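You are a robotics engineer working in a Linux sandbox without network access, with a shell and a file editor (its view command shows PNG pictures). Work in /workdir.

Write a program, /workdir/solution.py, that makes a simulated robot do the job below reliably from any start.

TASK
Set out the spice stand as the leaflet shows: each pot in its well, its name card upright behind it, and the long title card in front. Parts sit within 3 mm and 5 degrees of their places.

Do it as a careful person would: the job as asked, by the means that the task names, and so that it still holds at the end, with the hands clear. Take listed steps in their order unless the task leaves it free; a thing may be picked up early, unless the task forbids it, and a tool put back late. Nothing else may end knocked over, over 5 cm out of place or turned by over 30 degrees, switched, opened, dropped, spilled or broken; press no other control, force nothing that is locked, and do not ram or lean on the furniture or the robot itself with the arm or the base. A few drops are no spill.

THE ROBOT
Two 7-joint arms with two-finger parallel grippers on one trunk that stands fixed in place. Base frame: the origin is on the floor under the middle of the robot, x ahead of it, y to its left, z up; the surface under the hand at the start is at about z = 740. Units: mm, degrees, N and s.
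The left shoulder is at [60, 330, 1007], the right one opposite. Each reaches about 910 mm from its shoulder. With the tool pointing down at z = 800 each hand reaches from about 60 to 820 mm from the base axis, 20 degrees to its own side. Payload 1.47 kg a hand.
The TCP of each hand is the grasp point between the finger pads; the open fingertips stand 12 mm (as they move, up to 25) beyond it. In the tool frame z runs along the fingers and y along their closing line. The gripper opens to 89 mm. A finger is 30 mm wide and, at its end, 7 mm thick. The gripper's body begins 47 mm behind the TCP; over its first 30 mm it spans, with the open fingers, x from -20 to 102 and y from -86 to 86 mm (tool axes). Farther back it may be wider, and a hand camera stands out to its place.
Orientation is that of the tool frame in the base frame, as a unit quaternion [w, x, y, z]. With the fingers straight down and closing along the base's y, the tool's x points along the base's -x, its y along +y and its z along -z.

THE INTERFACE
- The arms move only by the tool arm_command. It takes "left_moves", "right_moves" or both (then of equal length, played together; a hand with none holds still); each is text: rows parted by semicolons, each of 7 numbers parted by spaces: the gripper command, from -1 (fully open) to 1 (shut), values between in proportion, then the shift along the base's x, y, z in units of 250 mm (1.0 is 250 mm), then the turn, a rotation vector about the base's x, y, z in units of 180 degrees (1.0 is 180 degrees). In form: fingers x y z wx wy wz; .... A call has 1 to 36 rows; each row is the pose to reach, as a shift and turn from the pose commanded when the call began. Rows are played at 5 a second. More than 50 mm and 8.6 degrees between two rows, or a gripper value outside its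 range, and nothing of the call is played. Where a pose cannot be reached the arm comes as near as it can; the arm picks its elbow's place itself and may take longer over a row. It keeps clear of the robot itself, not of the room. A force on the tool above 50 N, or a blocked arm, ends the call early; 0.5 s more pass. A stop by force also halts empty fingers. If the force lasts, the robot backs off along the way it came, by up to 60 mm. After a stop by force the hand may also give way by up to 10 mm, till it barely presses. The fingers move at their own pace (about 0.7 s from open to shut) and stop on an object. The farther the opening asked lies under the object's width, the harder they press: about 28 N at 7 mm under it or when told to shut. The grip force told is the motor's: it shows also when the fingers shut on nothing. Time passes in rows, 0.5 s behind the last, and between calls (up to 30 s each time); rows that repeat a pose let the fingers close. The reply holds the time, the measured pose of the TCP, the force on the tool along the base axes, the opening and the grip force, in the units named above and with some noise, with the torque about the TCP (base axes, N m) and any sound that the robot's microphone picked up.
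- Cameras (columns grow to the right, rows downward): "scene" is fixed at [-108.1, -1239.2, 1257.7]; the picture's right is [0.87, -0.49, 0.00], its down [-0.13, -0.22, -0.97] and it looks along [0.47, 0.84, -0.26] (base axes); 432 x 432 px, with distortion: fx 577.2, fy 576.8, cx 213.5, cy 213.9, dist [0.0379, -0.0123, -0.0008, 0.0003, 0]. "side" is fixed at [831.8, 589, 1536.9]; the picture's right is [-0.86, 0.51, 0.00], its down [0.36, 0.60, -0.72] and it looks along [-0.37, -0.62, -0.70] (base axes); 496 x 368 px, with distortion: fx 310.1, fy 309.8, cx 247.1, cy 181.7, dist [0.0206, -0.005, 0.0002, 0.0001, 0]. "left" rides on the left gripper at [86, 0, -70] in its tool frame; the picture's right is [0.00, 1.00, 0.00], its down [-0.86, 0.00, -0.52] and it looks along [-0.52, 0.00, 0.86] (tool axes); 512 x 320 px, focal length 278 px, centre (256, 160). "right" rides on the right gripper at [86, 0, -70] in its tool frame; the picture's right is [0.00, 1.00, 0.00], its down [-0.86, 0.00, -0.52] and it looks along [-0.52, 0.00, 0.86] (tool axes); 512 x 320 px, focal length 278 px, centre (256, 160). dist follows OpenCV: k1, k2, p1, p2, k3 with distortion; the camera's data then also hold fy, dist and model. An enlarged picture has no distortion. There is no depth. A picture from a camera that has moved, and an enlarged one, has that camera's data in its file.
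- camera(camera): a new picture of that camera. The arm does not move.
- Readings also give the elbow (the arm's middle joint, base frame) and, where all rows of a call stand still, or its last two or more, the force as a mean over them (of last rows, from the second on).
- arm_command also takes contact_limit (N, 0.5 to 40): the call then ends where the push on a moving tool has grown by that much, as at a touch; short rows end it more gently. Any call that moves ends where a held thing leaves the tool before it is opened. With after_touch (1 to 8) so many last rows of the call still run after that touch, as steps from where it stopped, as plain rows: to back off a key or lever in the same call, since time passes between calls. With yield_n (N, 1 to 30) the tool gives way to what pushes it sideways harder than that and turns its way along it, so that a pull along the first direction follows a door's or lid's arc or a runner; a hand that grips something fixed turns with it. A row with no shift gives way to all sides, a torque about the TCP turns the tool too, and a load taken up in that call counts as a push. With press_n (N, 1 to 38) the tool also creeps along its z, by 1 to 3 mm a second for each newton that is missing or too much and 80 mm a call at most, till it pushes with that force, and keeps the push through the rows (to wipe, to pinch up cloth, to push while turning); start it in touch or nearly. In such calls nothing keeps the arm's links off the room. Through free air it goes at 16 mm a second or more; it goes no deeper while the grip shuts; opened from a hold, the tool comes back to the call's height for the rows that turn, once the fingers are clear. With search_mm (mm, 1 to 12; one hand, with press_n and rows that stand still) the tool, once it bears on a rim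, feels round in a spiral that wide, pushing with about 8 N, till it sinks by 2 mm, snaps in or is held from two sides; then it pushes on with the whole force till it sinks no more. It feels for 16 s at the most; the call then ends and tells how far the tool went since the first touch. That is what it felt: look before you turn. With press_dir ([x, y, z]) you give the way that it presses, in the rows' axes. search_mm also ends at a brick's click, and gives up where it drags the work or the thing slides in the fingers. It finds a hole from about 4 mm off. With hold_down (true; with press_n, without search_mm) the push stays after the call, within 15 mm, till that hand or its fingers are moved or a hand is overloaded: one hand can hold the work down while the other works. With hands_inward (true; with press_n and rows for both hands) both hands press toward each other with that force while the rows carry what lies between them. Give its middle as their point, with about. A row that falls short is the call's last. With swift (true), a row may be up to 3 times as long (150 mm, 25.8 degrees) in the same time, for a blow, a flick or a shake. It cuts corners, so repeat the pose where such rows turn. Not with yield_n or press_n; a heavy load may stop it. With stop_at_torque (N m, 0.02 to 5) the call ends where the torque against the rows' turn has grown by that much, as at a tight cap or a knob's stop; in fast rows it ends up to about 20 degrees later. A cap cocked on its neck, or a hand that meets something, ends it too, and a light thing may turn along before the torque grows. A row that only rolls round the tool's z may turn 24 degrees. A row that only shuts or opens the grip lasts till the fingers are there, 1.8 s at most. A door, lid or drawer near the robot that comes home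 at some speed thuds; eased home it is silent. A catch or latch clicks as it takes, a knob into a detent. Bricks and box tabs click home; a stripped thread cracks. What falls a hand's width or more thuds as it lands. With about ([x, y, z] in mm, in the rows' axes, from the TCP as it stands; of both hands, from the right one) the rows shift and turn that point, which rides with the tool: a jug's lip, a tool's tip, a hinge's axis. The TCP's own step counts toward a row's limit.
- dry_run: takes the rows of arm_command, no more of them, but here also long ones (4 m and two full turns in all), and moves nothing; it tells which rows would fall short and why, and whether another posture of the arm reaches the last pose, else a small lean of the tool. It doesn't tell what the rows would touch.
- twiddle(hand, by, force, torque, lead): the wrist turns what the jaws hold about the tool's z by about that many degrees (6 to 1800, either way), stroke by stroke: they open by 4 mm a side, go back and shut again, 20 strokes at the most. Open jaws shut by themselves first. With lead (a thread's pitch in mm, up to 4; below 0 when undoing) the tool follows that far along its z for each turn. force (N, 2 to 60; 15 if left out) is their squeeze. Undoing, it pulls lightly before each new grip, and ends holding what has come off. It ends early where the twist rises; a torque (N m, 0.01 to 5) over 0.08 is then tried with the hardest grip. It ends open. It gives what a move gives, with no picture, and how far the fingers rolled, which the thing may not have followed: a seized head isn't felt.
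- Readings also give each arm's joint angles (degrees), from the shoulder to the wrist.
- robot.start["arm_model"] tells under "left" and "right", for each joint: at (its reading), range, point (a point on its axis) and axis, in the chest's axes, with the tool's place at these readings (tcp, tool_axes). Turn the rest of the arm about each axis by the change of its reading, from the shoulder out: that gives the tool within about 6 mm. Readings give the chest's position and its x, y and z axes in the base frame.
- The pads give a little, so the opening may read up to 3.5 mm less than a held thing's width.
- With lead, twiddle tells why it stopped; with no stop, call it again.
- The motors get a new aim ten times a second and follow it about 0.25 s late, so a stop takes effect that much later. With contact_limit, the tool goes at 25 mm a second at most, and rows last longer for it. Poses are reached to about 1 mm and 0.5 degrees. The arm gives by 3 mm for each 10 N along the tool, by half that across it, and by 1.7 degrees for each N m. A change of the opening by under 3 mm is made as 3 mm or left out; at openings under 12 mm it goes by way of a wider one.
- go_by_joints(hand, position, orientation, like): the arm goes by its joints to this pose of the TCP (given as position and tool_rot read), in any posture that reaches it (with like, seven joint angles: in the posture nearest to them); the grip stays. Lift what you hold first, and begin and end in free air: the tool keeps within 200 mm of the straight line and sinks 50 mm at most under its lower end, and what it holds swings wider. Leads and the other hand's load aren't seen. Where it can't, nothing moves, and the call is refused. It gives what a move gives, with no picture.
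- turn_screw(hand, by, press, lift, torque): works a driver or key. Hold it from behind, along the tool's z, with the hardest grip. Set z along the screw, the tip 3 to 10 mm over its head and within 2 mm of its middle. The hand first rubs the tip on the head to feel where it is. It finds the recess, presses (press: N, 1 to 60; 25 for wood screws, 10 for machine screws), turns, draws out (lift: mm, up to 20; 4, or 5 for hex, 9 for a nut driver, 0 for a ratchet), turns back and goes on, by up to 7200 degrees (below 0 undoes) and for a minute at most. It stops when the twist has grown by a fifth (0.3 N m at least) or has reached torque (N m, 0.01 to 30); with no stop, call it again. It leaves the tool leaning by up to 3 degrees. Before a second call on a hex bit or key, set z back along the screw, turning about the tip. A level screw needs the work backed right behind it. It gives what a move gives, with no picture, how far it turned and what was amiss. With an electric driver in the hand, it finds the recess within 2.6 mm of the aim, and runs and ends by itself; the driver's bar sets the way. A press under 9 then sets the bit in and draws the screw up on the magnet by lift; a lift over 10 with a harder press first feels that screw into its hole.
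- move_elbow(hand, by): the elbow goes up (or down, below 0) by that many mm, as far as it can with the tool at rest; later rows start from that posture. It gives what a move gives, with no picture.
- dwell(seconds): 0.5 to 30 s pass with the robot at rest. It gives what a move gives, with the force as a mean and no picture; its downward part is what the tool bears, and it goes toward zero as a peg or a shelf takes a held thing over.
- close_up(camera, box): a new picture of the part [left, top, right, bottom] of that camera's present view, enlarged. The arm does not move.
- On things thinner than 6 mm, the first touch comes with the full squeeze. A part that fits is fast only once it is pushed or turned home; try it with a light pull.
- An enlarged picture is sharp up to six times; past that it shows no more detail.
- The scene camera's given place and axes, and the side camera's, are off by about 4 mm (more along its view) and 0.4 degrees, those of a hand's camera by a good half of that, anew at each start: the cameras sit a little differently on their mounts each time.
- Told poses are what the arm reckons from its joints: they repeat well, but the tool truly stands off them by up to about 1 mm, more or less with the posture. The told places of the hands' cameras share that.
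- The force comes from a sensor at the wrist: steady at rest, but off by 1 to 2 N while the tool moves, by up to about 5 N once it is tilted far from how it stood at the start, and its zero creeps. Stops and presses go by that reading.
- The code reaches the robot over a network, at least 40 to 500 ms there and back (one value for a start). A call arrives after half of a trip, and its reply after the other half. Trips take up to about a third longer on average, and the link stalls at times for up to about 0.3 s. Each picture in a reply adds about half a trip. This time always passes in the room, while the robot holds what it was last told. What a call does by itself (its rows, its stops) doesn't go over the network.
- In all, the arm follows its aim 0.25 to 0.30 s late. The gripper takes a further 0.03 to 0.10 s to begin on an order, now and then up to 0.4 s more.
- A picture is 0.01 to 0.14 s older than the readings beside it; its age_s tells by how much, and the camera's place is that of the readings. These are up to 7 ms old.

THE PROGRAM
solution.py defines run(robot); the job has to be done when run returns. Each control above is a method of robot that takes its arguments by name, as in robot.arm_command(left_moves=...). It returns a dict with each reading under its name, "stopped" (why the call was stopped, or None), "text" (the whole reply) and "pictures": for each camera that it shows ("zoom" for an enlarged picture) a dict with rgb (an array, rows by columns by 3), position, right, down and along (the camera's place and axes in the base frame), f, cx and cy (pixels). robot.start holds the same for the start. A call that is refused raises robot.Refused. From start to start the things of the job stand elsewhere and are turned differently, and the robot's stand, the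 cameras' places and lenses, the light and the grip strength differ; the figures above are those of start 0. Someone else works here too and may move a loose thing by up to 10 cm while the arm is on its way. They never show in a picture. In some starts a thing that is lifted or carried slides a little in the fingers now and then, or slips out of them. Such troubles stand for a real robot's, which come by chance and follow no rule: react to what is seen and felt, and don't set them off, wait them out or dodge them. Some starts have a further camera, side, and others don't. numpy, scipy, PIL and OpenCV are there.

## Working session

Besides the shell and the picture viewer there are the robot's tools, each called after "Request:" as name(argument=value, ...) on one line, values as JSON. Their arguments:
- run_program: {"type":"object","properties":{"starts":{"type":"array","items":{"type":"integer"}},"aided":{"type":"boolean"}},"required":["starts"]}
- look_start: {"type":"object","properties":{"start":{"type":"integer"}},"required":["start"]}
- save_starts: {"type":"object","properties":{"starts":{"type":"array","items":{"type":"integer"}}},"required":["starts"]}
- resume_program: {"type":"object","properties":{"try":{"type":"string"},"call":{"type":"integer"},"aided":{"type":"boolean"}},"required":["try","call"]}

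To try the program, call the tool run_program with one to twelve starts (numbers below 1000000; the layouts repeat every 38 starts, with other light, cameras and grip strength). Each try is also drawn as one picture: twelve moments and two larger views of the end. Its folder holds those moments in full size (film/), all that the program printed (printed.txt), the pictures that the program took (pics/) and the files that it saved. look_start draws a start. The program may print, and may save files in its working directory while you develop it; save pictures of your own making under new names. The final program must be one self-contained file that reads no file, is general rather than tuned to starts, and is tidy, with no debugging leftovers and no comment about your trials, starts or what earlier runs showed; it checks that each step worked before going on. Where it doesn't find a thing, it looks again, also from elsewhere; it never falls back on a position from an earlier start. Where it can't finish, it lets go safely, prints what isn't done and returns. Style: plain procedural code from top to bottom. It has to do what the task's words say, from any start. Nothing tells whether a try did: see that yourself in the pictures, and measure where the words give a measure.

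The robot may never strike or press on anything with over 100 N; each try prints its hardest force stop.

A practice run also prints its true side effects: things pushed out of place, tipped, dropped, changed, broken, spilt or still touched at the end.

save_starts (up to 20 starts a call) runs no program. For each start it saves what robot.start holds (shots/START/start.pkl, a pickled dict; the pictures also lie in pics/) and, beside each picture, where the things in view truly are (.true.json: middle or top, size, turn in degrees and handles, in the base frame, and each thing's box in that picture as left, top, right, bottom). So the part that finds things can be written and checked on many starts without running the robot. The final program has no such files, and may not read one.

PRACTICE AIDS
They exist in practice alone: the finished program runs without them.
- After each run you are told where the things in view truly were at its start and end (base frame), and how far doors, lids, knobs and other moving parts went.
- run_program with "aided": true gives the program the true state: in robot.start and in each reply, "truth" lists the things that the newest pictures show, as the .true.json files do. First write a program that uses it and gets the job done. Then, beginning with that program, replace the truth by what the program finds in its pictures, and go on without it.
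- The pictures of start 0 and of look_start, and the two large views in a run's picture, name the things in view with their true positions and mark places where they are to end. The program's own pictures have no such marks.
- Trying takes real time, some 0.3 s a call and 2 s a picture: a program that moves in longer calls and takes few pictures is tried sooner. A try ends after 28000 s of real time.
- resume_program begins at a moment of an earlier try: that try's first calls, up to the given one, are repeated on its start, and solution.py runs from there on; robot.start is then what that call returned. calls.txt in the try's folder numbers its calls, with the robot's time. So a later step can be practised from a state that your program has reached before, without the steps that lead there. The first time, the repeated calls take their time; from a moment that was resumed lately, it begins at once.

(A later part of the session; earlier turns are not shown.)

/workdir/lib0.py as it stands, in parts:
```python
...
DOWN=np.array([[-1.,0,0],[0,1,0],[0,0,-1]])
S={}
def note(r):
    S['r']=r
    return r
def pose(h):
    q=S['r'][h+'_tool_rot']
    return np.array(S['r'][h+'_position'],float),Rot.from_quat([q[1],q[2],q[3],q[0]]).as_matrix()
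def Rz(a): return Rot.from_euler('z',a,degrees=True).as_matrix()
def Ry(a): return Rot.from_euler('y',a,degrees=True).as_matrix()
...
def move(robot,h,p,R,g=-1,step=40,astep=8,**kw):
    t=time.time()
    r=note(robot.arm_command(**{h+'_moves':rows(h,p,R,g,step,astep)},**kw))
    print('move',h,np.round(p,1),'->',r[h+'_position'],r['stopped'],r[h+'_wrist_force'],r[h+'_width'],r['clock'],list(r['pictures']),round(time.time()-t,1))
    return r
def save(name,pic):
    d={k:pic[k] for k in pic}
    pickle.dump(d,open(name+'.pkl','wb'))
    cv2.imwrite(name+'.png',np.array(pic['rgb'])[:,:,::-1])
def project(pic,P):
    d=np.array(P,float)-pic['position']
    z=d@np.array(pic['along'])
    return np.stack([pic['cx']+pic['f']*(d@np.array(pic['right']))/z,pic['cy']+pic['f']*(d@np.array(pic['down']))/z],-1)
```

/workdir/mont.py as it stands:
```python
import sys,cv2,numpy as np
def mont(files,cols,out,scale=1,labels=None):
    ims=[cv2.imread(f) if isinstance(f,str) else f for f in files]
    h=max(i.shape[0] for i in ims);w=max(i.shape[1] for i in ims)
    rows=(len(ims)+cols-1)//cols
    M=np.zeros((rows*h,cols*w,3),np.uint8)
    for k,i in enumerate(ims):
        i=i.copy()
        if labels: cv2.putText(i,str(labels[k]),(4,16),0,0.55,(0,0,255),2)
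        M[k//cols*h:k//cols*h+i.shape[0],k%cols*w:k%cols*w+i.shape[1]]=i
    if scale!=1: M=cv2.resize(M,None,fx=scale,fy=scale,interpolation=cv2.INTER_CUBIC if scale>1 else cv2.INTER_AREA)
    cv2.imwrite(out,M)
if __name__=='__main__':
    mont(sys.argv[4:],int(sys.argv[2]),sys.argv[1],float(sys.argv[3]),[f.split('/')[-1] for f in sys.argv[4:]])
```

View /workdir/v/a.png

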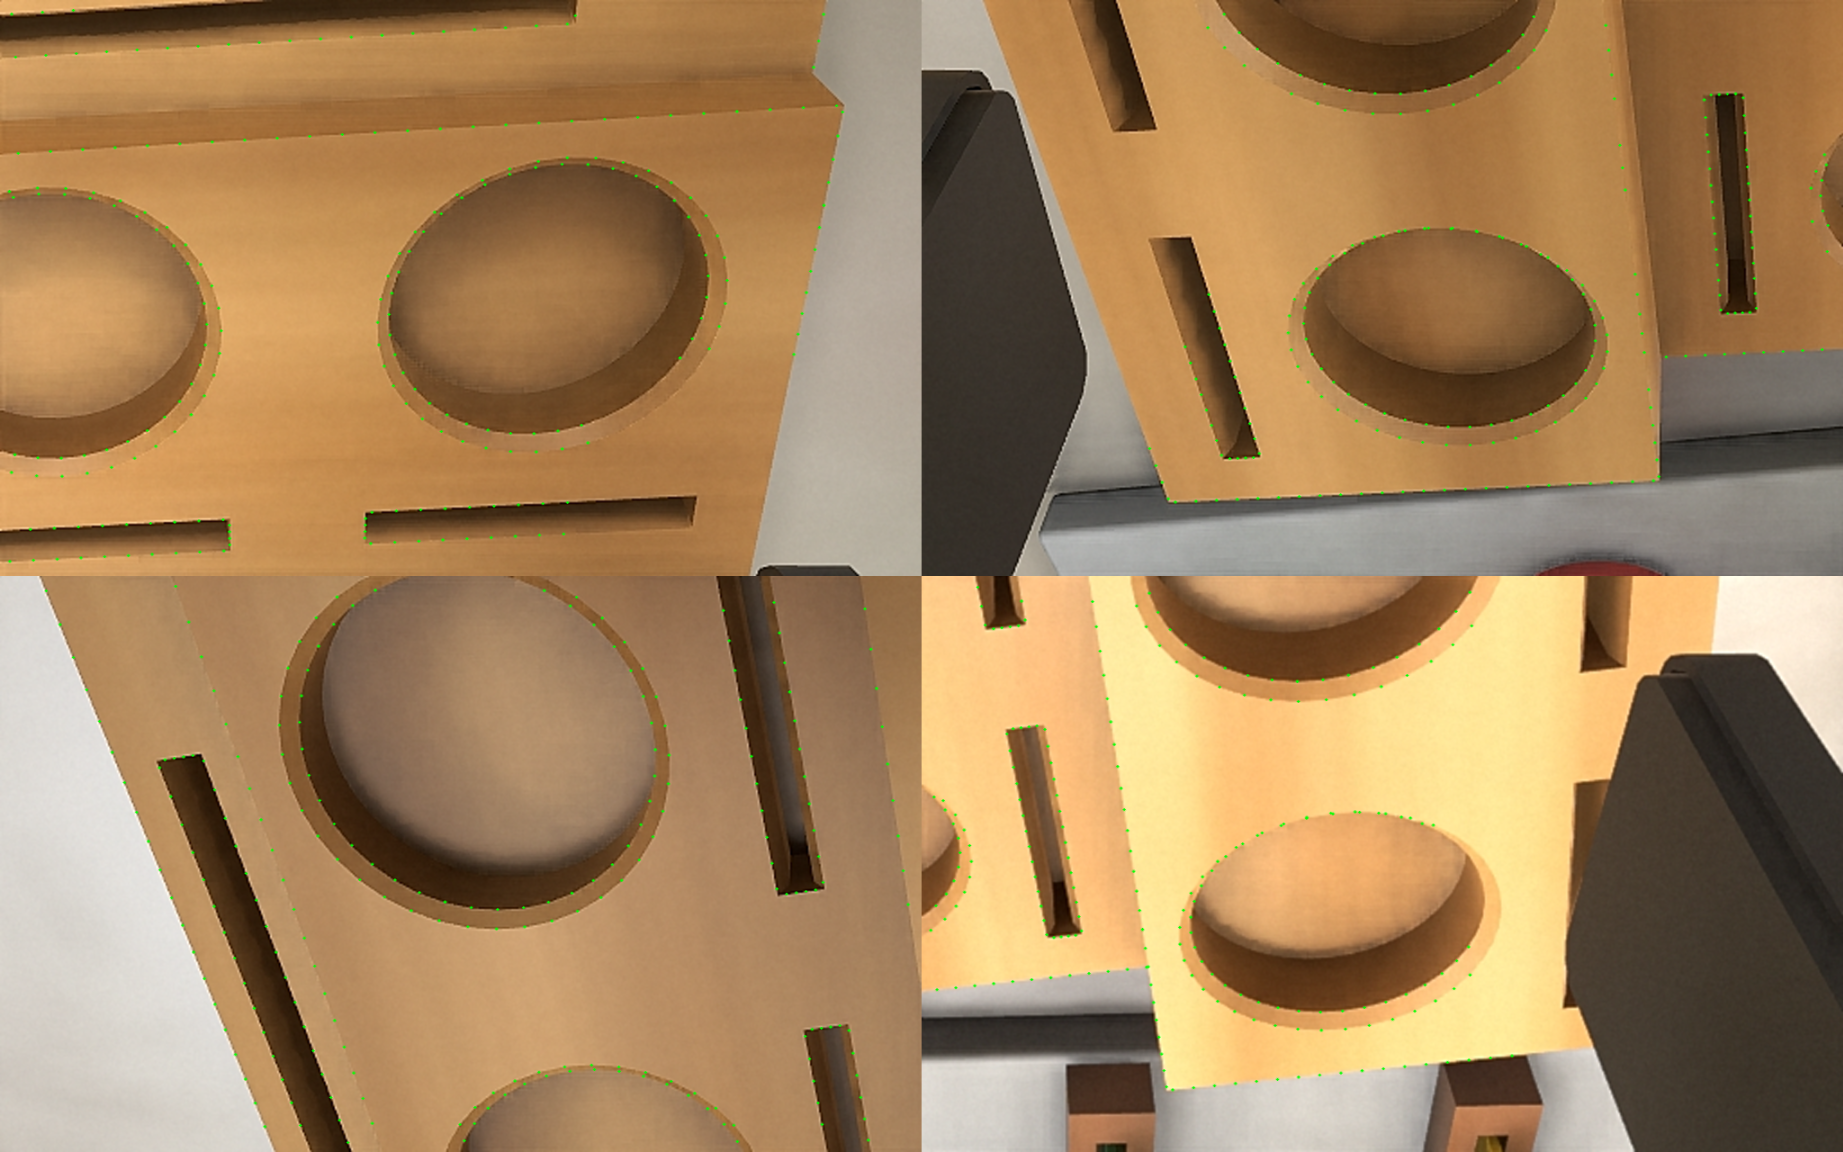

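```bash
cd /workdir; cat > prog.py <<'E'
def zoom(robot,h,name,P,w):
    u=project(S['pic'],P); hh=w*5/8
    x=np.clip(u[0]-w/2,0,512-w); y=np.clip(u[1]-hh/2,0,320-hh)
    pic=robot.close_up(camera=h,box=[int(x),int(y),int(x)+w,int(y)+int(hh)])['pictures']['zoom']
    pic['tool']=pose(h); pic['hand']=h; pic['width']=S['r'][h+'_width']
    save(name,pic)
def shot(robot,h,name):
    note(robot.dwell(seconds=0.5))
    S['pic']=robot.camera(camera=h)['pictures'][h]; S['pic']['tool']=pose(h); S['pic']['hand']=h;S['pic']['width']=S['r'][h+'_width']; save(name,S['pic'])
def tr(robot,names):
    r=robot.camera(camera='side')
    for t in r['truth']:
        if t['name'] in names: print('   ',t['name'],t['centre'],t['yaw'],t['tilt'])
def G(w): return 1-2*w/88.8
def go(robot,h,p,R,g,**k):
    move(robot,h,p,R,g,**k)
def run(robot):
    note(robot.start)
    T={t['name']:t for t in robot.start['truth']}
    c=np.array([626.45,4.7,0]); Q=Rz(-86.29)
    L=lambda x,y,z: c+Q@[x,y,z]
    h='left'; p=np.array(T['salt pot']['centre']); R=Ry(-10)@DOWN
    move(robot,h,p+[0,0,90],R,G(62)); shot(robot,h,'p0'); zoom(robot,h,'p0z',p,160)
    move(robot,h,p+[0,0,21],R,G(62),step=15,contact_limit=5)
    move(robot,h,p+[0,0,21],R,G(30)); print(S['r']['left_grasp_force'])
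    move(robot,h,p+[0,0,90],R,G(30)); print(robot.dwell(seconds=1)['left_wrist_force'])
    move(robot,h,L(-74,42,861),R,G(30))
    move(robot,h,L(-74,42,845),R,G(30)); shot(robot,h,'p1'); zoom(robot,h,'p1z',L(-74,42,805),192)
    move(robot,h,L(-74,42,818),R,G(30),step=3,contact_limit=4)
    move(robot,h,pose(h)[0],R,G(58))
    move(robot,h,L(-74,42,900),R,G(58)); tr(robot,['salt pot'])
    move(robot,h,[430,250,900],Rz(-30)@Ry(-50)@DOWN,G(89))
    h='right'
    A=np.diag([1.,-1,-1]);B=np.diag([-1.,1,-1])
    for name,Rl,slot,hh,dep in [('sumac name card',A,(74,81,796),66,13),('salt name card',Ry(30)@B,(-74,81,796),66,13),('long title card',A,(0,-87,759),38,1)]:
        t=T[name]; n=name.split()[0]; Qc=Rz(t['yaw']); top=np.array(t['centre'])+[0,0,hh/2]
        R=Qc@Rl; p=top-[0,0,dep]-12*R[:,2]
        if Rl is not A: move(robot,h,[550,-250,950],Rz(180)@DOWN,G(16))
        if 'title' in name: move(robot,h,[550,-250,950],Rz(180)@DOWN,G(16))
        move(robot,h,p+[0,0,80],R,G(16)); move(robot,h,p+[0,0,40],R,G(16)); shot(robot,h,n+'0'); zoom(robot,h,n+'0z',top-[0,0,15],160)
        move(robot,h,p,R,G(16),step=10,contact_limit=4); 
        move(robot,h,p,R,1); print(S['r']['right_grasp_force'],robot.dwell(seconds=1)['right_wrist_force'])
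        move(robot,h,p+[0,0,8],R,1,step=4)
        move(robot,h,p+[0,0,125],R,1); shot(robot,h,n+'1'); zoom(robot,h,n+'1z',top+[0,0,125-hh/2],160)
        R=Q@Rl; p=L(*slot)+[0,0,hh-dep]-12*R[:,2]
        move(robot,h,[p[0],p[1],945],R,1)
        move(robot,h,p+[0,0,6],R,1); move(robot,h,p+[0,0,6],R,1); shot(robot,h,n+'2'); zoom(robot,h,n+'2z',L(*slot)+[0,0,10],128)
        if n=='sumac':
            shot(robot,'left','g0'); zoom(robot,'left','g0z',pose(h)[0],160)
        move(robot,h,p+[0,0,-16],R,1,step=2,contact_limit=4); print('depth',p[2]-pose(h)[0][2],S['r']['right_ft_torque'])
        p=pose(h)[0]
        move(robot,h,p,R,G(13))
        move(robot,h,p+[0,0,60],R,G(13)); shot(robot,h,n+'3'); zoom(robot,h,n+'3z',L(*slot)+[0,0,30],128)
        tr(robot,[name,'spice stand'])
        move(robot,h,[p[0],p[1],945],R,G(13))
    move(robot,'left',[430,200,950],Rz(-39)@Ry(-55)@DOWN,G(89))
    for w in (0,14,45,60):
        move(robot,h,[590,70,950],Rz(51+90)@Rz(-180+0)@Rz(180)@DOWN if 0 else Rz(141)@DOWN,G(w)); shot(robot,'left','w%d'%w)
        zoom(robot,'left','w%dz'%w,pose(h)[0]+[0,0,20],256)
E
cat lib0.py prog.py > solution.py
```

```text
(no output)
```

Request:
run_program(starts=[0], aided=true)

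```text
start 0: the program crashed; ended at 20 s after 18 calls; force stops 0; side effects: none; picture: runs/007_start0/film.png
truly, at the start (base frame, mm): spice stand middle [627.0, 5.0, 768.0], turned -86.0 degrees; paprika pot middle [646.0, 225.0, 771.0], turned -83.0 degrees; paprika name card middle [704.0, -343.0, 785.0], turned -94.0 degrees; turmeric pot middle [556.0, 296.0, 771.0], turned -83.0 degrees; turmeric name card middle [713.0, -199.0, 785.0], turned -94.0 degrees; oregano pot middle [725.0, 235.0, 771.0], turned -83.0 degrees; oregano name card middle [633.0, -194.0, 785.0], turned -94.0 degrees; salt pot middle [619.0, 306.0, 771.0], turned -83.0 degrees; salt name card middle [624.0, -338.0, 785.0], turned -94.0 degrees; pepper pot middle [566.0, 215.0, 771.0], turned -83.0 degrees; pepper name card middle [708.0, -271.0, 785.0], turned -94.0 degrees; sumac pot middle [715.0, 316.0, 771.0], turned -83.0 degrees; sumac name card middle [629.0, -266.0, 785.0], turned -94.0 degrees; long title card middle [549.0, -261.0, 771.0], turned -94.0 degrees; grey pot board middle [641.0, 265.0, 746.0], turned -83.0 degrees; blue lead middle [556.0, -660.0, 743.0]
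truly, at the end (base frame, mm): spice stand middle [627.0, 5.0, 768.0], turned -86.0 degrees; paprika pot middle [646.0, 225.0, 771.0], turned -83.0 degrees; paprika name card middle [704.0, -343.0, 785.0], turned -94.0 degrees; turmeric pot middle [556.0, 296.0, 771.0], turned -83.0 degrees; turmeric name card middle [713.0, -199.0, 785.0], turned -94.0 degrees; oregano pot middle [725.0, 235.0, 771.0], turned -83.0 degrees; oregano name card middle [633.0, -194.0, 785.0], turned -94.0 degrees; salt pot middle [665.0, 81.0, 802.0], turned -83.0 degrees; salt name card middle [624.0, -338.0, 785.0], turned -94.0 degrees; pepper pot middle [566.0, 215.0, 771.0], turned -83.0 degrees; pepper name card middle [708.0, -271.0, 785.0], turned -94.0 degrees; sumac pot middle [715.0, 316.0, 771.0], turned -83.0 degrees; sumac name card middle [629.0, -266.0, 785.0], turned -94.0 degrees; long title card middle [549.0, -261.0, 771.0], turned -94.0 degrees; grey pot board middle [641.0, 265.0, 746.0], turned -83.0 degrees; spice stand leaflet middle [881.0, -84.0, 873.0], turned -90.0 degrees
move left [619. 306. 861.] -> [618.9, 306.4, 860.3] None [0.1, 0.1, -0.2] 61.9 2.3 [] 0.7
move left [619. 306. 792.] -> [618.4, 306.1, 791.6] None [0.2, -0.1, -0.2] 61.9 6.9 [] 1.0
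move left [619. 306. 792.] -> [619.5, 305.8, 792.4] None [0.1, -0.3, 0.1] 44.5 7.7 [] 0.4
28.3
move left [619. 306. 861.] -> [618.4, 306.0, 860.7] None [-0.1, -0.2, -0.3] 44.5 8.8 [] 0.6
[0.2, -0.2, -0.4]
move left [663.6  81.3 861. ] -> [664.3, 81.0, 861.0] None [-0.1, -0.3, -0.4] 44.5 12.3 [] 0.8
move left [663.6  81.3 845. ] -> [663.7, 81.2, 846.2] None [0.0, -0.5, -0.7] 44.5 13.0 [] 0.5
move left [663.6  81.3 818. ] -> [663.9, 81.0, 823.2] stopped in row 10 (left hand): the force on the tool changed by as much as was asked; the commanded pose now lies on the row's line, as far along as the tool got [0.4, -0.5, 0.3] 44.5 17.0 [] 1.2
move left [663.9  81.  823.2] -> [664.0, 81.0, 823.1] None [0.2, -0.3, 0.1] 58.3 18.3 [] 0.4
move left [663.6  81.3 900. ] -> [663.4, 81.1, 900.0] None [0.2, -0.6, 0.4] 58.3 19.4 [] 0.4
    salt pot [665.0, 81.0, 802.0] -83.0 0
Traceback (most recent call last):
  File "solution.py", line 63, in run
    move(robot,h,[430,250,900],Rz(-30)@Ry(-50)@DOWN,G(89))
    ~~~~^^^^^^^^^^^^^^^^^^^^^^^^^^^^^^^^^^^^^^^^^^^^^^^^^^
  File "solution.py", line 21, in move
    r=note(robot.arm_command(**{h+'_moves':rows(h,p,R,g,step,astep)},**kw))
           ~~~~~~~~~~~~~~~~~^^^^^^^^^^^^^^^^^^^^^^^^^^^^^^^^^^^^^^^^^^^^^^
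Refused: -1.0045 is not a number from -1 to 1
```

```bash
cd /workdir; sed -i 's|def G(w): return 1-2\*w/88.8|def G(w): return max(-1,1-2*w/88.8)|' prog.py; cat lib0.py prog.py > solution.py
```

```text
(no output)
```

Request:
run_program(starts=[0], aided=true)

```text
start 0: the program ran to its end; ended at 122 s after 121 calls; force stops 0; side effects: none; picture: runs/008_start0/film.png
truly, at the start (base frame, mm): spice stand middle [627.0, 5.0, 768.0], turned -86.0 degrees; paprika pot middle [646.0, 225.0, 771.0], turned -83.0 degrees; paprika name card middle [704.0, -343.0, 785.0], turned -94.0 degrees; turmeric pot middle [556.0, 296.0, 771.0], turned -83.0 degrees; turmeric name card middle [713.0, -199.0, 785.0], turned -94.0 degrees; oregano pot middle [725.0, 235.0, 771.0], turned -83.0 degrees; oregano name card middle [633.0, -194.0, 785.0], turned -94.0 degrees; salt pot middle [619.0, 306.0, 771.0], turned -83.0 degrees; salt name card middle [624.0, -338.0, 785.0], turned -94.0 degrees; pepper pot middle [566.0, 215.0, 771.0], turned -83.0 degrees; pepper name card middle [708.0, -271.0, 785.0], turned -94.0 degrees; sumac pot middle [715.0, 316.0, 771.0], turned -83.0 degrees; sumac name card middle [629.0, -266.0, 785.0], turned -94.0 degrees; long title card middle [549.0, -261.0, 771.0], turned -94.0 degrees; grey pot board middle [641.0, 265.0, 746.0], turned -83.0 degrees; blue lead middle [556.0, -660.0, 743.0]
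truly, at the end (base frame, mm): spice stand middle [627.0, 5.0, 768.0], turned -86.0 degrees; paprika pot middle [646.0, 225.0, 771.0], turned -83.0 degrees; paprika name card middle [703.0, -343.0, 785.0], turned -94.0 degrees; turmeric pot middle [556.0, 296.0, 771.0], turned -83.0 degrees; turmeric name card middle [713.0, -199.0, 785.0], turned -94.0 degrees; oregano pot middle [725.0, 235.0, 771.0], turned -83.0 degrees; oregano name card middle [633.0, -194.0, 785.0], turned -94.0 degrees; salt pot middle [660.0, 297.0, 771.0], turned -87.0 degrees; salt name card middle [703.0, 84.0, 816.0], turned -86.0 degrees; pepper pot middle [566.0, 215.0, 771.0], turned -83.0 degrees; pepper name card middle [708.0, -271.0, 785.0], turned -94.0 degrees; sumac pot middle [715.0, 316.0, 771.0], turned -83.0 degrees; sumac name card middle [712.0, -69.0, 822.0], turned -86.0 degrees; long title card middle [540.0, 1.0, 765.0], turned -86.0 degrees; grey pot board middle [641.0, 265.0, 746.0], turned -83.0 degrees; spice stand leaflet middle [881.0, -84.0, 873.0], turned -90.0 degrees
, 0.01]
move right [702.9  77.6 846.6] -> [702.9, 77.6, 846.6] None [0.3, -0.3, -0.1] 12.8 78.8 [] 0.6
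move right [702.9  77.6 906.6] -> [702.4, 77.9, 907.2] None [0.1, -0.1, 0.3] 12.8 79.9 [] 0.3
    spice stand [627.0, 5.0, 768.0] -86.0 0
    salt name card [703.0, 84.0, 816.0] -86.0 0
move right [702.9  77.6 945. ] -> [701.8, 76.0, 944.2] None [0.1, 0.0, 0.0] 12.8 82.2 [] 0.3
move right [ 550 -250  950] -> [551.2, -249.0, 950.7] None [0.4, 0.0, -0.1] 16.0 85.7 [] 0.9
move right [ 549. -261.  881.] -> [549.1, -259.8, 880.6] None [0.0, 0.5, 0.2] 16.0 88.6 [] 0.9
move right [ 549. -261.  841.] -> [549.7, -261.9, 842.8] None [0.3, 0.4, 0.2] 16.0 89.4 [] 0.2
move right [ 549. -261.  801.] -> [549.0, -261.2, 800.9] None [0.4, -0.3, 0.1] 16.0 92.8 [] 0.5
move right [ 549. -261.  801.] -> [549.1, -261.6, 801.8] None [0.1, -0.4, 0.7] 2.3 93.6 [] 0.4
24.9 [0.4, 0.3, 1.5]
move right [ 549. -261.  809.] -> [548.7, -260.3, 808.5] None [0.2, 0.1, -0.2] 2.3 96.1 [] 0.5
move right [ 549. -261.  926.] -> [548.9, -261.0, 926.3] None [0.4, 0.2, -0.3] 2.3 97.3 [] 0.6
move right [ 5.396e+02 -9.000e-01  9.450e+02] -> [539.9, -0.9, 945.4] None [0.6, 0.0, -0.1] 2.3 100.5 [] 1.0
move right [539.6  -0.9 814. ] -> [539.6, -1.5, 813.4] None [0.0, 0.2, -0.2] 2.3 102.0 [] 0.7
move right [539.6  -0.9 814. ] -> [538.9, -0.2, 814.5] None [0.0, 0.0, -0.4] 2.3 102.8 [] 0.3
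move right [539.6  -0.9 792. ] -> [540.0, -0.1, 795.0] stopped in row 12 (right hand): the force on the tool changed by as much as was asked; the commanded pose now lies on the row's line, as far along as the tool got [0.3, 0.0, 0.0] 2.3 107.2 [] 1.7
depth 13.0 [0.01, 0.06, 0.01]
move right [ 5.40e+02 -1.00e-01  7.95e+02] -> [539.8, -1.1, 795.1] None [0.3, 0.2, -0.1] 12.8 108.5 [] 0.4
move right [ 5.40e+02 -1.00e-01  8.55e+02] -> [539.6, -0.5, 854.4] None [0.5, 0.1, -0.3] 12.8 109.4 [] 0.3
    spice stand [627.0, 5.0, 768.0] -86.0 0
    long title card [540.0, 1.0, 765.0] -86.0 0
move right [ 5.40e+02 -1.00e-01  9.45e+02] -> [540.3, -0.4, 945.7] None [0.4, 0.0, -0.1] 12.8 111.9 [] 0.3
move left [430 200 950] -> [429.5, 199.8, 949.9] None [0.3, -0.8, 0.6] 88.7 113.1 [] 0.3
move right [590  70 950] -> [589.3, 70.9, 950.2] None [0.2, 0.0, 0.5] 0.0 114.9 [] 0.5
move right [590  70 950] -> [590.4, 71.3, 949.8] None [-0.3, 0.4, 0.1] 14.0 117.0 [] 0.3
move right [590  70 950] -> [590.1, 69.3, 950.8] None [0.2, 0.3, -0.1] 44.8 119.0 [] 0.2
move right [590  70 950] -> [589.7, 70.3, 949.9] None [0.1, 0.4, 0.0] 59.9 121.0 [] 0.3
```

```bash
cd /workdir/runs/008_start0; head -48 printed.txt | sed 's/the force on the tool changed.*tool got//' | cut -c1-150; python3 ../../mont.py ../../v/a.png 4 0.95 p0.png p0z.png p1.png p1z.png sumac0z.png sumac1z.png sumac2z.png sumac3z.png salt0.png salt1z.png salt2z.png salt3z.png long0.png long2.png long2z.png long3.png g0z.png w0z.png w14z.png w60z.png
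```

```text
move left [619. 306. 861.] -> [618.9, 306.4, 860.3] None [0.1, 0.1, -0.2] 61.9 2.3 [] 0.7
move left [619. 306. 792.] -> [618.4, 306.1, 791.6] None [0.2, -0.1, -0.2] 61.9 6.9 [] 0.8
move left [619. 306. 792.] -> [619.5, 305.9, 792.6] None [0.3, -0.2, 0.1] 30.1 7.7 [] 0.3
0.1
move left [619. 306. 861.] -> [618.7, 306.3, 859.9] None [0.1, -0.2, -0.2] 30.1 8.7 [] 0.2
[0.1, -0.3, 0.1]
move left [663.6  81.3 861. ] -> [663.6, 80.5, 861.4] None [0.3, -0.2, 0.2] 30.1 12.1 [] 0.4
move left [663.6  81.3 845. ] -> [664.0, 81.6, 845.7] None [0.2, -0.2, 0.1] 30.1 13.0 [] 0.3
move left [663.6  81.3 818. ] -> [663.8, 81.0, 820.1] None [-0.3, -0.2, 3.0] 29.5 16.8 [] 0.6
move left [663.8  81.  820.1] -> [663.3, 81.4, 819.1] None [-0.2, -0.3, 3.0] 58.0 17.6 [] 0.3
move left [663.6  81.3 900. ] -> [663.7, 81.8, 899.3] None [0.2, -0.3, 0.3] 57.6 18.9 [] 0.5
    salt pot [660.0, 297.0, 771.0] -87.0 0
move left [430 250 900] -> [430.9, 249.5, 898.9] None [0.5, -0.6, 0.6] 88.7 22.9 [] 1.0
move right [ 629. -266.  897.] -> [629.2, -265.4, 897.5] None [0.3, 0.0, 0.1] 15.7 26.1 [] 0.9
move right [ 629. -266.  857.] -> [629.0, -266.2, 857.3] None [-0.1, 0.1, 0.6] 15.7 27.1 [] 0.2
move right [ 629. -266.  817.] -> [629.4, -265.7, 816.7] None [0.3, 0.3, 0.2] 15.7 30.5 [] 0.5
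move right [ 629. -266.  817.] -> [628.7, -266.4, 816.7] None [0.1, 0.0, 0.2] 2.3 31.6 [] 0.4
24.3 [0.2, 0.4, 0.0]
move right [ 629. -266.  825.] -> [628.7, -265.4, 825.8] None [-0.2, -0.1, -0.1] 2.3 34.4 [] 0.6
move right [ 629. -266.  942.] -> [629.3, -266.6, 941.1] None [0.4, 0.1, -0.6] 2.3 35.5 [] 0.6
move right [712.1 -63.9 945. ] -> [707.9, -70.4, 944.6] None [0.3, -0.3, 0.0] 2.3 39.0 [] 1.1
move right [712.1 -63.9 867. ] -> [712.3, -65.0, 868.6] None [-0.1, 0.2, -0.4] 2.3 40.9 [] 1.0
move right [712.1 -63.9 867. ] -> [712.1, -62.8, 866.0] None [0.3, 0.1, 0.1] 2.3 42.4 [] 0.6
move right [712.1 -63.9 845. ] -> [712.1, -63.1, 865.9] stopped in row 3 (right hand):  [0.2, -0.1, 0.7] 2.3 46.1 [] 0.8
depth -4.899999999999977 [0.02, 0.04, 0.01]
move right [712.1 -63.1 865.9] -> [712.1, -63.0, 865.9] None [0.3, -0.2, -0.1] 12.8 47.4 [] 0.6
move right [712.1 -63.1 925.9] -> [711.8, -62.9, 925.0] None [0.2, -0.3, 0.0] 12.8 48.7 [] 0.6
    spice stand [627.0, 5.0, 768.0] -86.0 0
    sumac name card [712.0, -69.0, 822.0] -86.0 16
move right [712.1 -63.1 945. ] -> [711.3, -64.0, 928.6] None [0.3, -0.1, -0.2] 12.8 50.8 [] 0.2
move right [ 550 -250  950] -> [549.9, -250.2, 950.5] None [0.2, 0.4, 0.1] 16.0 53.6 [] 0.7
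move right [ 623.6 -344.   895.4] -> [623.7, -343.3, 895.2] None [0.1, 0.3, -0.2] 16.0 56.5 [] 0.8
move right [ 623.6 -344.   855.4] -> [622.9, -344.0, 855.1] None [0.1, -0.1, 0.0] 16.0 57.5 [] 0.4
move right [ 623.6 -344.   815.4] -> [623.8, -343.9, 815.4] None [0.2, -0.1, 0.6] 16.0 60.9 [] 0.5
move right [ 623.6 -344.   815.4] -> [623.5, -343.9, 815.8] None [0.3, -0.1, 0.0] 2.3 61.6 [] 0.3
24.3 [0.5, -0.4, 0.6]
move right [ 623.6 -344.   823.4] -> [623.8, -344.5, 823.1] None [-0.1, -0.3, 0.0] 2.3 64.1 [] 0.5
move right [ 623.6 -344.   940.4] -> [622.9, -344.0, 940.5] None [0.1, 0.0, -0.3] 2.3 65.3 [] 0.6
move right [702.9  77.8 945. ] -> [701.1, 78.0, 945.9] None [-0.1, 0.2, -0.1] 2.3 70.8 [] 2.2
move right [702.9  77.8 865.4] -> [704.2, 78.4, 864.5] None [0.4, -0.1, 0.0] 2.3 72.2 [] 0.8
move right [702.9  77.8 865.4] -> [703.6, 77.0, 865.5] None [0.1, -0.2, -0.2] 2.3 73.0 [] 0.4
move right [702.9  77.8 843.4] -> [702.9, 77.6, 846.6] stopped in row 12 (right hand):  [0.1, -0.1, 0.8] 2.3 77.5 [] 1.5
depth 12.792304845413241 [0.06, 0.02, 0.01]
move right [702.9  77.6 846.6] -> [702.9, 77.6, 846.6] None [0.3, -0.3, -0.1] 12.8 78.8 [] 0.6
move right [702.9  77.6 906.6] -> [702.4, 77.9, 907.2] None [0.1, -0.1, 0.3] 12.8 79.9 [] 0.3
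    spice stand [627.0, 5.0, 768.0] -86.0 0
    salt name card [703.0, 84.0, 816.0] -86.0 0
move right [702.9  77.6 945. ] -> [701.8, 76.0, 944.2] None [0.1, 0.0, 0.0] 12.8 82.2 [] 0.3
```

View /workdir/v/a.png

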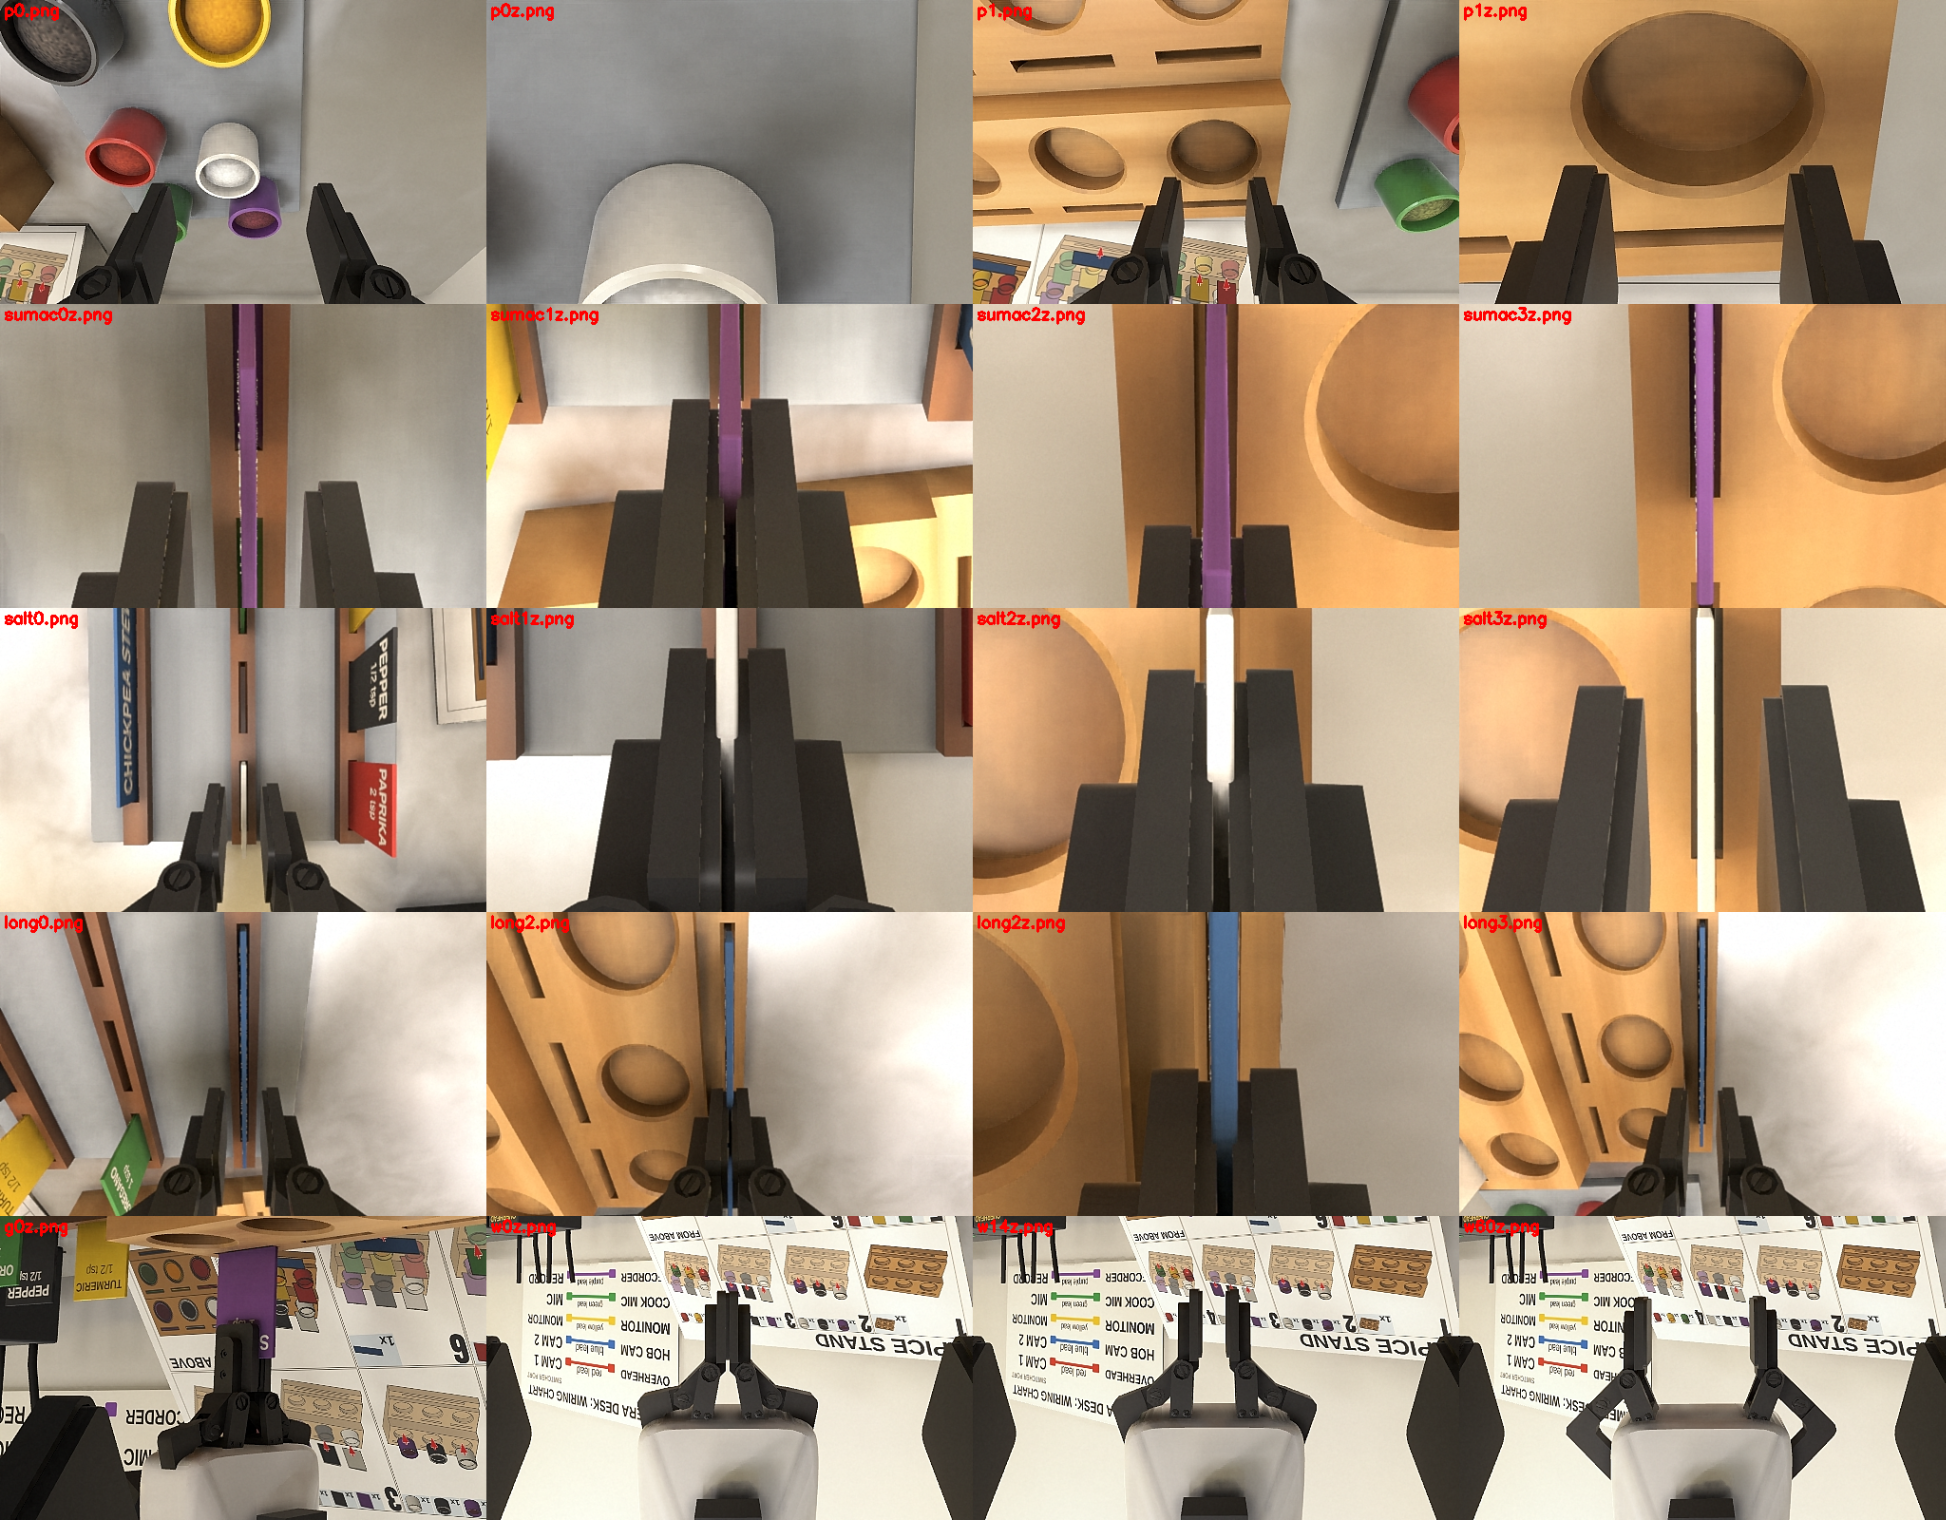

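```bash
cd /workdir; cat > lib1.py <<'E'
AIM={}
def wrist(h,p,R):
    sh=np.array([60,330 if h=='left' else -330,1007.]); z=R[:,2]
    d=np.array(p)-247*z-sh; u=d-(d@z)*z
    return np.degrees(np.arctan2(u@R[:,1],-u@R[:,0]))*-1%360, np.degrees(np.arctan2(d[1],d[0]))
def path(h,p,R,step=40,astep=8):
    p0,R0=AIM[h]; p=np.array(p,float)
    ax=np.cross(R0[:,2],R[:,2]); s=np.linalg.norm(ax); sw=ax/max(s,1e-9)*np.arctan2(s,R0[:,2]@R[:,2])
    M=(Rot.from_rotvec(sw).as_matrix()@R0).T@R; tw=np.degrees(np.arctan2(M[1,0],M[0,0]))
    j7=S['r'][h+'_joint angles'][6]; phi0=180+j7 if h=='left' else 180-j7
    phi1,az1=wrist(h,p,R); az0=wrist(h,p0,R0)[1]
    want=-(phi1-phi0+az1-az0); tw+=360*round((want-tw)/360)
    n=int(max(1,np.ceil(np.linalg.norm(p-p0)/step),np.ceil((abs(tw)+np.degrees(np.linalg.norm(sw)))/astep)))
    return [(p0+(p-p0)*k/n,Rot.from_rotvec(sw*k/n).as_matrix()@R0@Rz(tw*k/n)) for k in range(1,n+1)]
def go(robot,h,p,R,w=88.8,step=40,still=0,**kw):
    P=path(h,p,R,step); P+=[P[-1]]*still
    while P:
        part,P=P[:20],P[20:]; p0,R0=AIM[h]
        t=';'.join(' '.join('%.6f'%v for v in [np.clip(1-2*w/88.8,-1,1),*((a-p0)/250),*(Rot.from_matrix(b@R0.T).as_rotvec()/np.pi)]) for a,b in part)
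        r=note(robot.arm_command(**{h+'_moves':t},**kw)); AIM[h]=part[-1]
        e=pose(h)[0]-AIM[h][0]; ea=Rot.from_matrix(pose(h)[1]@AIM[h][1].T).as_rotvec(degrees=True)
        if r['stopped'] or np.linalg.norm(e)>5 or np.linalg.norm(ea)>3:
            print('SHORT',r['stopped'],r['text'][-300:]); AIM[h]=pose(h)
    print(h,np.round(p),'err',e.round(1),ea.round(2),'j7',r[h+'_joint angles'][6],'phi',round(wrist(h,p,R)[0]),r[h+'_wrist_force'])
    return r
def snap(robot,h,name,box=None):
    pic=robot.close_up(camera=h,box=box)['pictures']['zoom'] if box else robot.camera(camera=h)['pictures'][h]
    pic['tool']=pose(h); pic['hand']=h; pic['width']=S['r'][h+'_width']; save(name,pic); return pic
def zoom(robot,h,name,pic,P,w):
    u=project(pic,P); hh=w*5/8
    x=np.clip(u[0]-w/2,0,512-w); y=np.clip(u[1]-hh/2,0,320-hh)
    return snap(robot,h,name,[int(x),int(y),int(x)+w,int(y)+int(hh)])
def begin(robot):
    note(robot.start)
    for h in('left','right'): AIM[h]=pose(h)
E
cat > prog.py <<'E'
def run(robot):
    begin(robot)
    T={t['name']:t for t in robot.start['truth']}
    pickle.dump(T,open('truth.pkl','wb'))
    c=np.array(T['spice stand']['centre'])
    for h,s in(('left',1),('right',-1)):
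        go(robot,h,[400,s*380,1020],Rz(s*35)@DOWN,still=3)
        note(robot.dwell(seconds=1))
        snap(robot,h,h+'_f'); snap(robot,h,h+'_f0',[64,190,176,260]); snap(robot,h,h+'_f1',[336,190,448,260])
    for h,s in(('left',1),('right',-1)):
        go(robot,h,[540,s*230,1030],Rz(s*10)@Ry(-12)@DOWN,still=3)
        for k in range(2):
            note(robot.dwell(seconds=1)); print('   ',(pose(h)[0]-AIM[h][0]).round(2))
        snap(robot,h,h+'_s');
        snap(robot,h,h+'_s0',[0,20,288,200]); snap(robot,h,h+'_s1',[224,20,512,200])
        for k,(p,R) in enumerate([([c[0]-110,c[1],920],DOWN),([min(c[0],600),c[1]-40,900],Rz(90)@DOWN),([min(c[0],600),c[1]+40,900],Rz(270)@DOWN)][::1]):
            go(robot,h,p,R,still=3); note(robot.dwell(seconds=1)); pic=snap(robot,h,h+'_c%d'%k)
            zoom(robot,h,h+'_c%dz'%k,pic,c,256)
        go(robot,h,[400,s*380,1020],Rz(s*35)@DOWN)
E
cat lib0.py lib1.py prog.py > solution.py
```

```text
(no output)
```

Request:
run_program(starts=[1,9], aided=true)

```text
start 1: the program ran to its end; ended at 97 s after 56 calls; force stops 0; side effects: none; picture: runs/009_start1/film.png
truly, at the start (base frame, mm): spice stand middle [682.0, 75.0, 768.0], turned -91.0 degrees; paprika pot middle [698.0, 262.0, 771.0], turned -89.0 degrees; paprika name card middle [770.0, -283.0, 785.0], turned -86.0 degrees; turmeric pot middle [616.0, 342.0, 771.0], turned -89.0 degrees; turmeric name card middle [761.0, -140.0, 785.0], turned -86.0 degrees; oregano pot middle [781.0, 257.0, 771.0], turned -99.0 degrees; oregano name card middle [681.0, -145.0, 785.0], turned -86.0 degrees; salt pot middle [696.0, 344.0, 771.0], turned -89.0 degrees; salt name card middle [690.0, -289.0, 785.0], turned -86.0 degrees; pepper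 pot middle [618.0, 261.0, 771.0], turned -89.0 degrees; pepper name card middle [766.0, -212.0, 785.0], turned -86.0 degrees; sumac pot middle [776.0, 345.0, 771.0], turned -89.0 degrees; sumac name card middle [686.0, -217.0, 785.0], turned -86.0 degrees; long title card middle [606.0, -222.0, 771.0], turned -86.0 degrees; blue lead middle [606.0, -610.0, 743.0]; red lead middle [606.0, -460.0, 743.0]
truly, at the end (base frame, mm): spice stand middle [682.0, 75.0, 768.0], turned -91.0 degrees; paprika pot middle [698.0, 262.0, 771.0], turned -89.0 degrees; paprika name card middle [770.0, -283.0, 785.0], turned -86.0 degrees; turmeric pot middle [616.0, 342.0, 771.0], turned -89.0 degrees; turmeric name card middle [761.0, -140.0, 785.0], turned -86.0 degrees; oregano pot middle [781.0, 257.0, 771.0], turned -99.0 degrees; oregano name card middle [681.0, -145.0, 785.0], turned -86.0 degrees; salt pot middle [696.0, 344.0, 771.0], turned -89.0 degrees; salt name card middle [690.0, -289.0, 785.0], turned -86.0 degrees; pepper pot middle [618.0, 261.0, 771.0], turned -89.0 degrees; pepper name card middle [766.0, -212.0, 785.0], turned -86.0 degrees; sumac pot middle [776.0, 345.0, 771.0], turned -89.0 degrees; sumac name card middle [686.0, -217.0, 785.0], turned -86.0 degrees; long title card middle [606.0, -222.0, 771.0], turned -86.0 degrees; red lead middle [606.0, -460.0, 743.0]; grey pot board middle [697.0, 303.0, 746.0], turned -89.0 degrees
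left [ 400  380 1020] err [ 0.2 -0.1  0.3] [ 0.07 -0.22  0.17] j7 -142.7 phi 27 [0.3, 0.0, 0.2]
right [ 400 -380 1020] err [ 0.2  0.2 -0.2] [-0.11  0.03 -0.02] j7 -140.6 phi 333 [0.2, 0.2, 0.0]
left [ 540  230 1030] err [ 0.2 -0.5 -0.3] [0.07 0.14 0.16] j7 -152.0 phi 22 [-0.1, -0.1, 0.1]
    [ 0.1 -0.4 -0.4]
    [ 0.1 -0.4 -0.4]
left [572.  75. 920.] err [-0.2 -0.1 -0.2] [-0.11 -0.23 -0.11] j7 -155.9 phi 26 [0.2, 0.3, 0.0]
left [600.  35. 900.] err [ 0.   0.3 -0.1] [-0.08 -0.08 -0.08] j7 -68.9 phi 119 [0.4, 0.0, 0.0]
left [600. 115. 900.] err [-0.4  0.2 -0.3] [-0.16 -0.   -0.08] j7 90.4 phi 292 [0.0, -0.2, 0.0]
left [ 400  380 1020] err [-0.4  0.2 -0.5] [-0.29 -0.21 -0.2 ] j7 -114.7 phi 27 [0.4, -0.1, 0.0]
right [ 540 -230 1030] err [-0.3  0.   0.4] [ 0.04  0.13 -0.15] j7 -151.4 phi 338 [0.2, 0.0, 0.2]
    [-0.4 -0.1  0.4]
    [-0.4 -0.1  0.4]
right [572.  75. 920.] err [-0.2 -0.2 -0.4] [ 0. -0.  0.] j7 -144.6 phi 322 [0.3, 0.2, -0.2]
right [600.  35. 900.] err [0.2 0.3 0.2] [-0.16 -0.   -0.  ] j7 104.9 phi 56 [0.2, 0.1, 0.0]
right [600. 115. 900.] err [ 0.2 -0.5  0.2] [-0.08 -0.24  0.16] j7 -56.7 phi 231 [0.0, 0.1, -0.1]
right [ 400 -380 1020] err [0.8 0.3 0.3] [-0.22  0.07 -0.17] j7 -131.9 phi 333 [0.2, 0.1, 0.0]

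start 9: the program ran to its end; ended at 72 s after 52 calls; force stops 0; side effects: none; picture: runs/009_start9/film.png
truly, at the start (base frame, mm): spice stand middle [619.0, -91.0, 768.0], turned -87.0 degrees; paprika pot middle [639.0, 100.0, 771.0], turned -86.0 degrees; paprika name card middle [684.0, -441.0, 785.0], turned -92.0 degrees; turmeric pot middle [553.0, 176.0, 771.0], turned -86.0 degrees; turmeric name card middle [688.0, -297.0, 785.0], turned -92.0 degrees; oregano pot middle [699.0, 125.0, 771.0], turned -73.0 degrees; oregano name card middle [608.0, -294.0, 785.0], turned -92.0 degrees; salt pot middle [633.0, 182.0, 771.0], turned -86.0 degrees; salt name card middle [604.0, -438.0, 785.0], turned -92.0 degrees; pepper pot middle [559.0, 95.0, 771.0], turned -86.0 degrees; pepper name card middle [686.0, -369.0, 785.0], turned -92.0 degrees; sumac pot middle [712.0, 188.0, 771.0], turned -86.0 degrees; sumac name card middle [606.0, -366.0, 785.0], turned -92.0 degrees; long title card middle [526.0, -364.0, 771.0], turned -92.0 degrees; grey pot board middle [636.0, 141.0, 746.0], turned -86.0 degrees; grey card board middle [606.0, -366.0, 752.0], turned -92.0 degrees
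truly, at the end (base frame, mm): spice stand middle [619.0, -91.0, 768.0], turned -87.0 degrees; paprika pot middle [639.0, 100.0, 771.0], turned -86.0 degrees; paprika name card middle [684.0, -441.0, 785.0], turned -92.0 degrees; turmeric pot middle [553.0, 176.0, 771.0], turned -86.0 degrees; turmeric name card middle [688.0, -297.0, 785.0], turned -92.0 degrees; oregano pot middle [699.0, 125.0, 771.0], turned -73.0 degrees; oregano name card middle [608.0, -294.0, 785.0], turned -92.0 degrees; salt pot middle [633.0, 182.0, 771.0], turned -86.0 degrees; salt name card middle [604.0, -438.0, 785.0], turned -92.0 degrees; pepper pot middle [559.0, 95.0, 771.0], turned -86.0 degrees; pepper name card middle [686.0, -369.0, 785.0], turned -92.0 degrees; sumac pot middle [712.0, 188.0, 771.0], turned -86.0 degrees; sumac name card middle [606.0, -366.0, 785.0], turned -92.0 degrees; long title card middle [526.0, -364.0, 771.0], turned -92.0 degrees; grey card board middle [606.0, -366.0, 752.0], turned -92.0 degrees; red lead middle [556.0, -610.0, 743.0]
left [ 400  380 1020] err [-0.5  0.3 -0.1] [ 0.07 -0.22 -0.2 ] j7 -146.8 phi 27 [0.2, 0.0, 0.5]
right [ 400 -380 1020] err [ 0.1  0.1 -0.6] [-0.14 -0.07  0.09] j7 -122.0 phi 333 [-0.3, -0.1, -0.1]
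left [ 540  230 1030] err [ 0.1  0.  -0.2] [-0.02  0.02  0.03] j7 -153.1 phi 22 [0.0, 0.4, 0.4]
    [ 0.1  0.  -0.3]
    [ 0.1  0.  -0.3]
left [509. -91. 920.] err [-0.3 -0.3  0.1] [-0.11 -0.11 -0.11] j7 -133.9 phi 43 [0.2, 0.0, 0.3]
left [ 600. -131.  900.] err [-0.5  0.5 -0.4] [-0.08  0.24 -0.16] j7 -50.6 phi 130 [0.0, 0.3, 0.3]
left [600. -51. 900.] err [-0.1 -0.2 -0.3] [-0.16  0.   -0.16] j7 112.7 phi 305 [0.3, 0.4, 0.6]
left [ 400  380 1020] err [-0.2 -0.1 -0.5] [-0.18 -0.18 -0.09] j7 -126.3 phi 27 [0.5, -0.1, 0.3]
right [ 540 -230 1030] err [ 0.1  0.2 -0.1] [ 0.01 -0.22 -0.15] j7 -138.1 phi 338 [0.1, 0.1, 0.2]
    [ 0.1  0.  -0.2]
    [ 0.1  0.  -0.2]
right [509. -91. 920.] err [0.1 0.2 0.2] [ 0.11 -0.23 -0.  ] j7 -133.3 phi 332 [-0.1, 0.0, -0.2]
right [ 600. -131.  900.] err [ 0.  -0.1  0.1] [ 0.08 -0.08  0.08] j7 127.8 phi 70 [0.1, 0.1, 0.5]
right [600. -51. 900.] err [-0.1  0.2 -0.1] [ 0.    0.16 -0.16] j7 -33.3 phi 243 [0.2, 0.3, 0.2]
right [ 400 -380 1020] err [-0.4  0.2  0. ] [ 0.    0.   -0.02] j7 -102.9 phi 333 [0.4, 0.3, 0.0]
```

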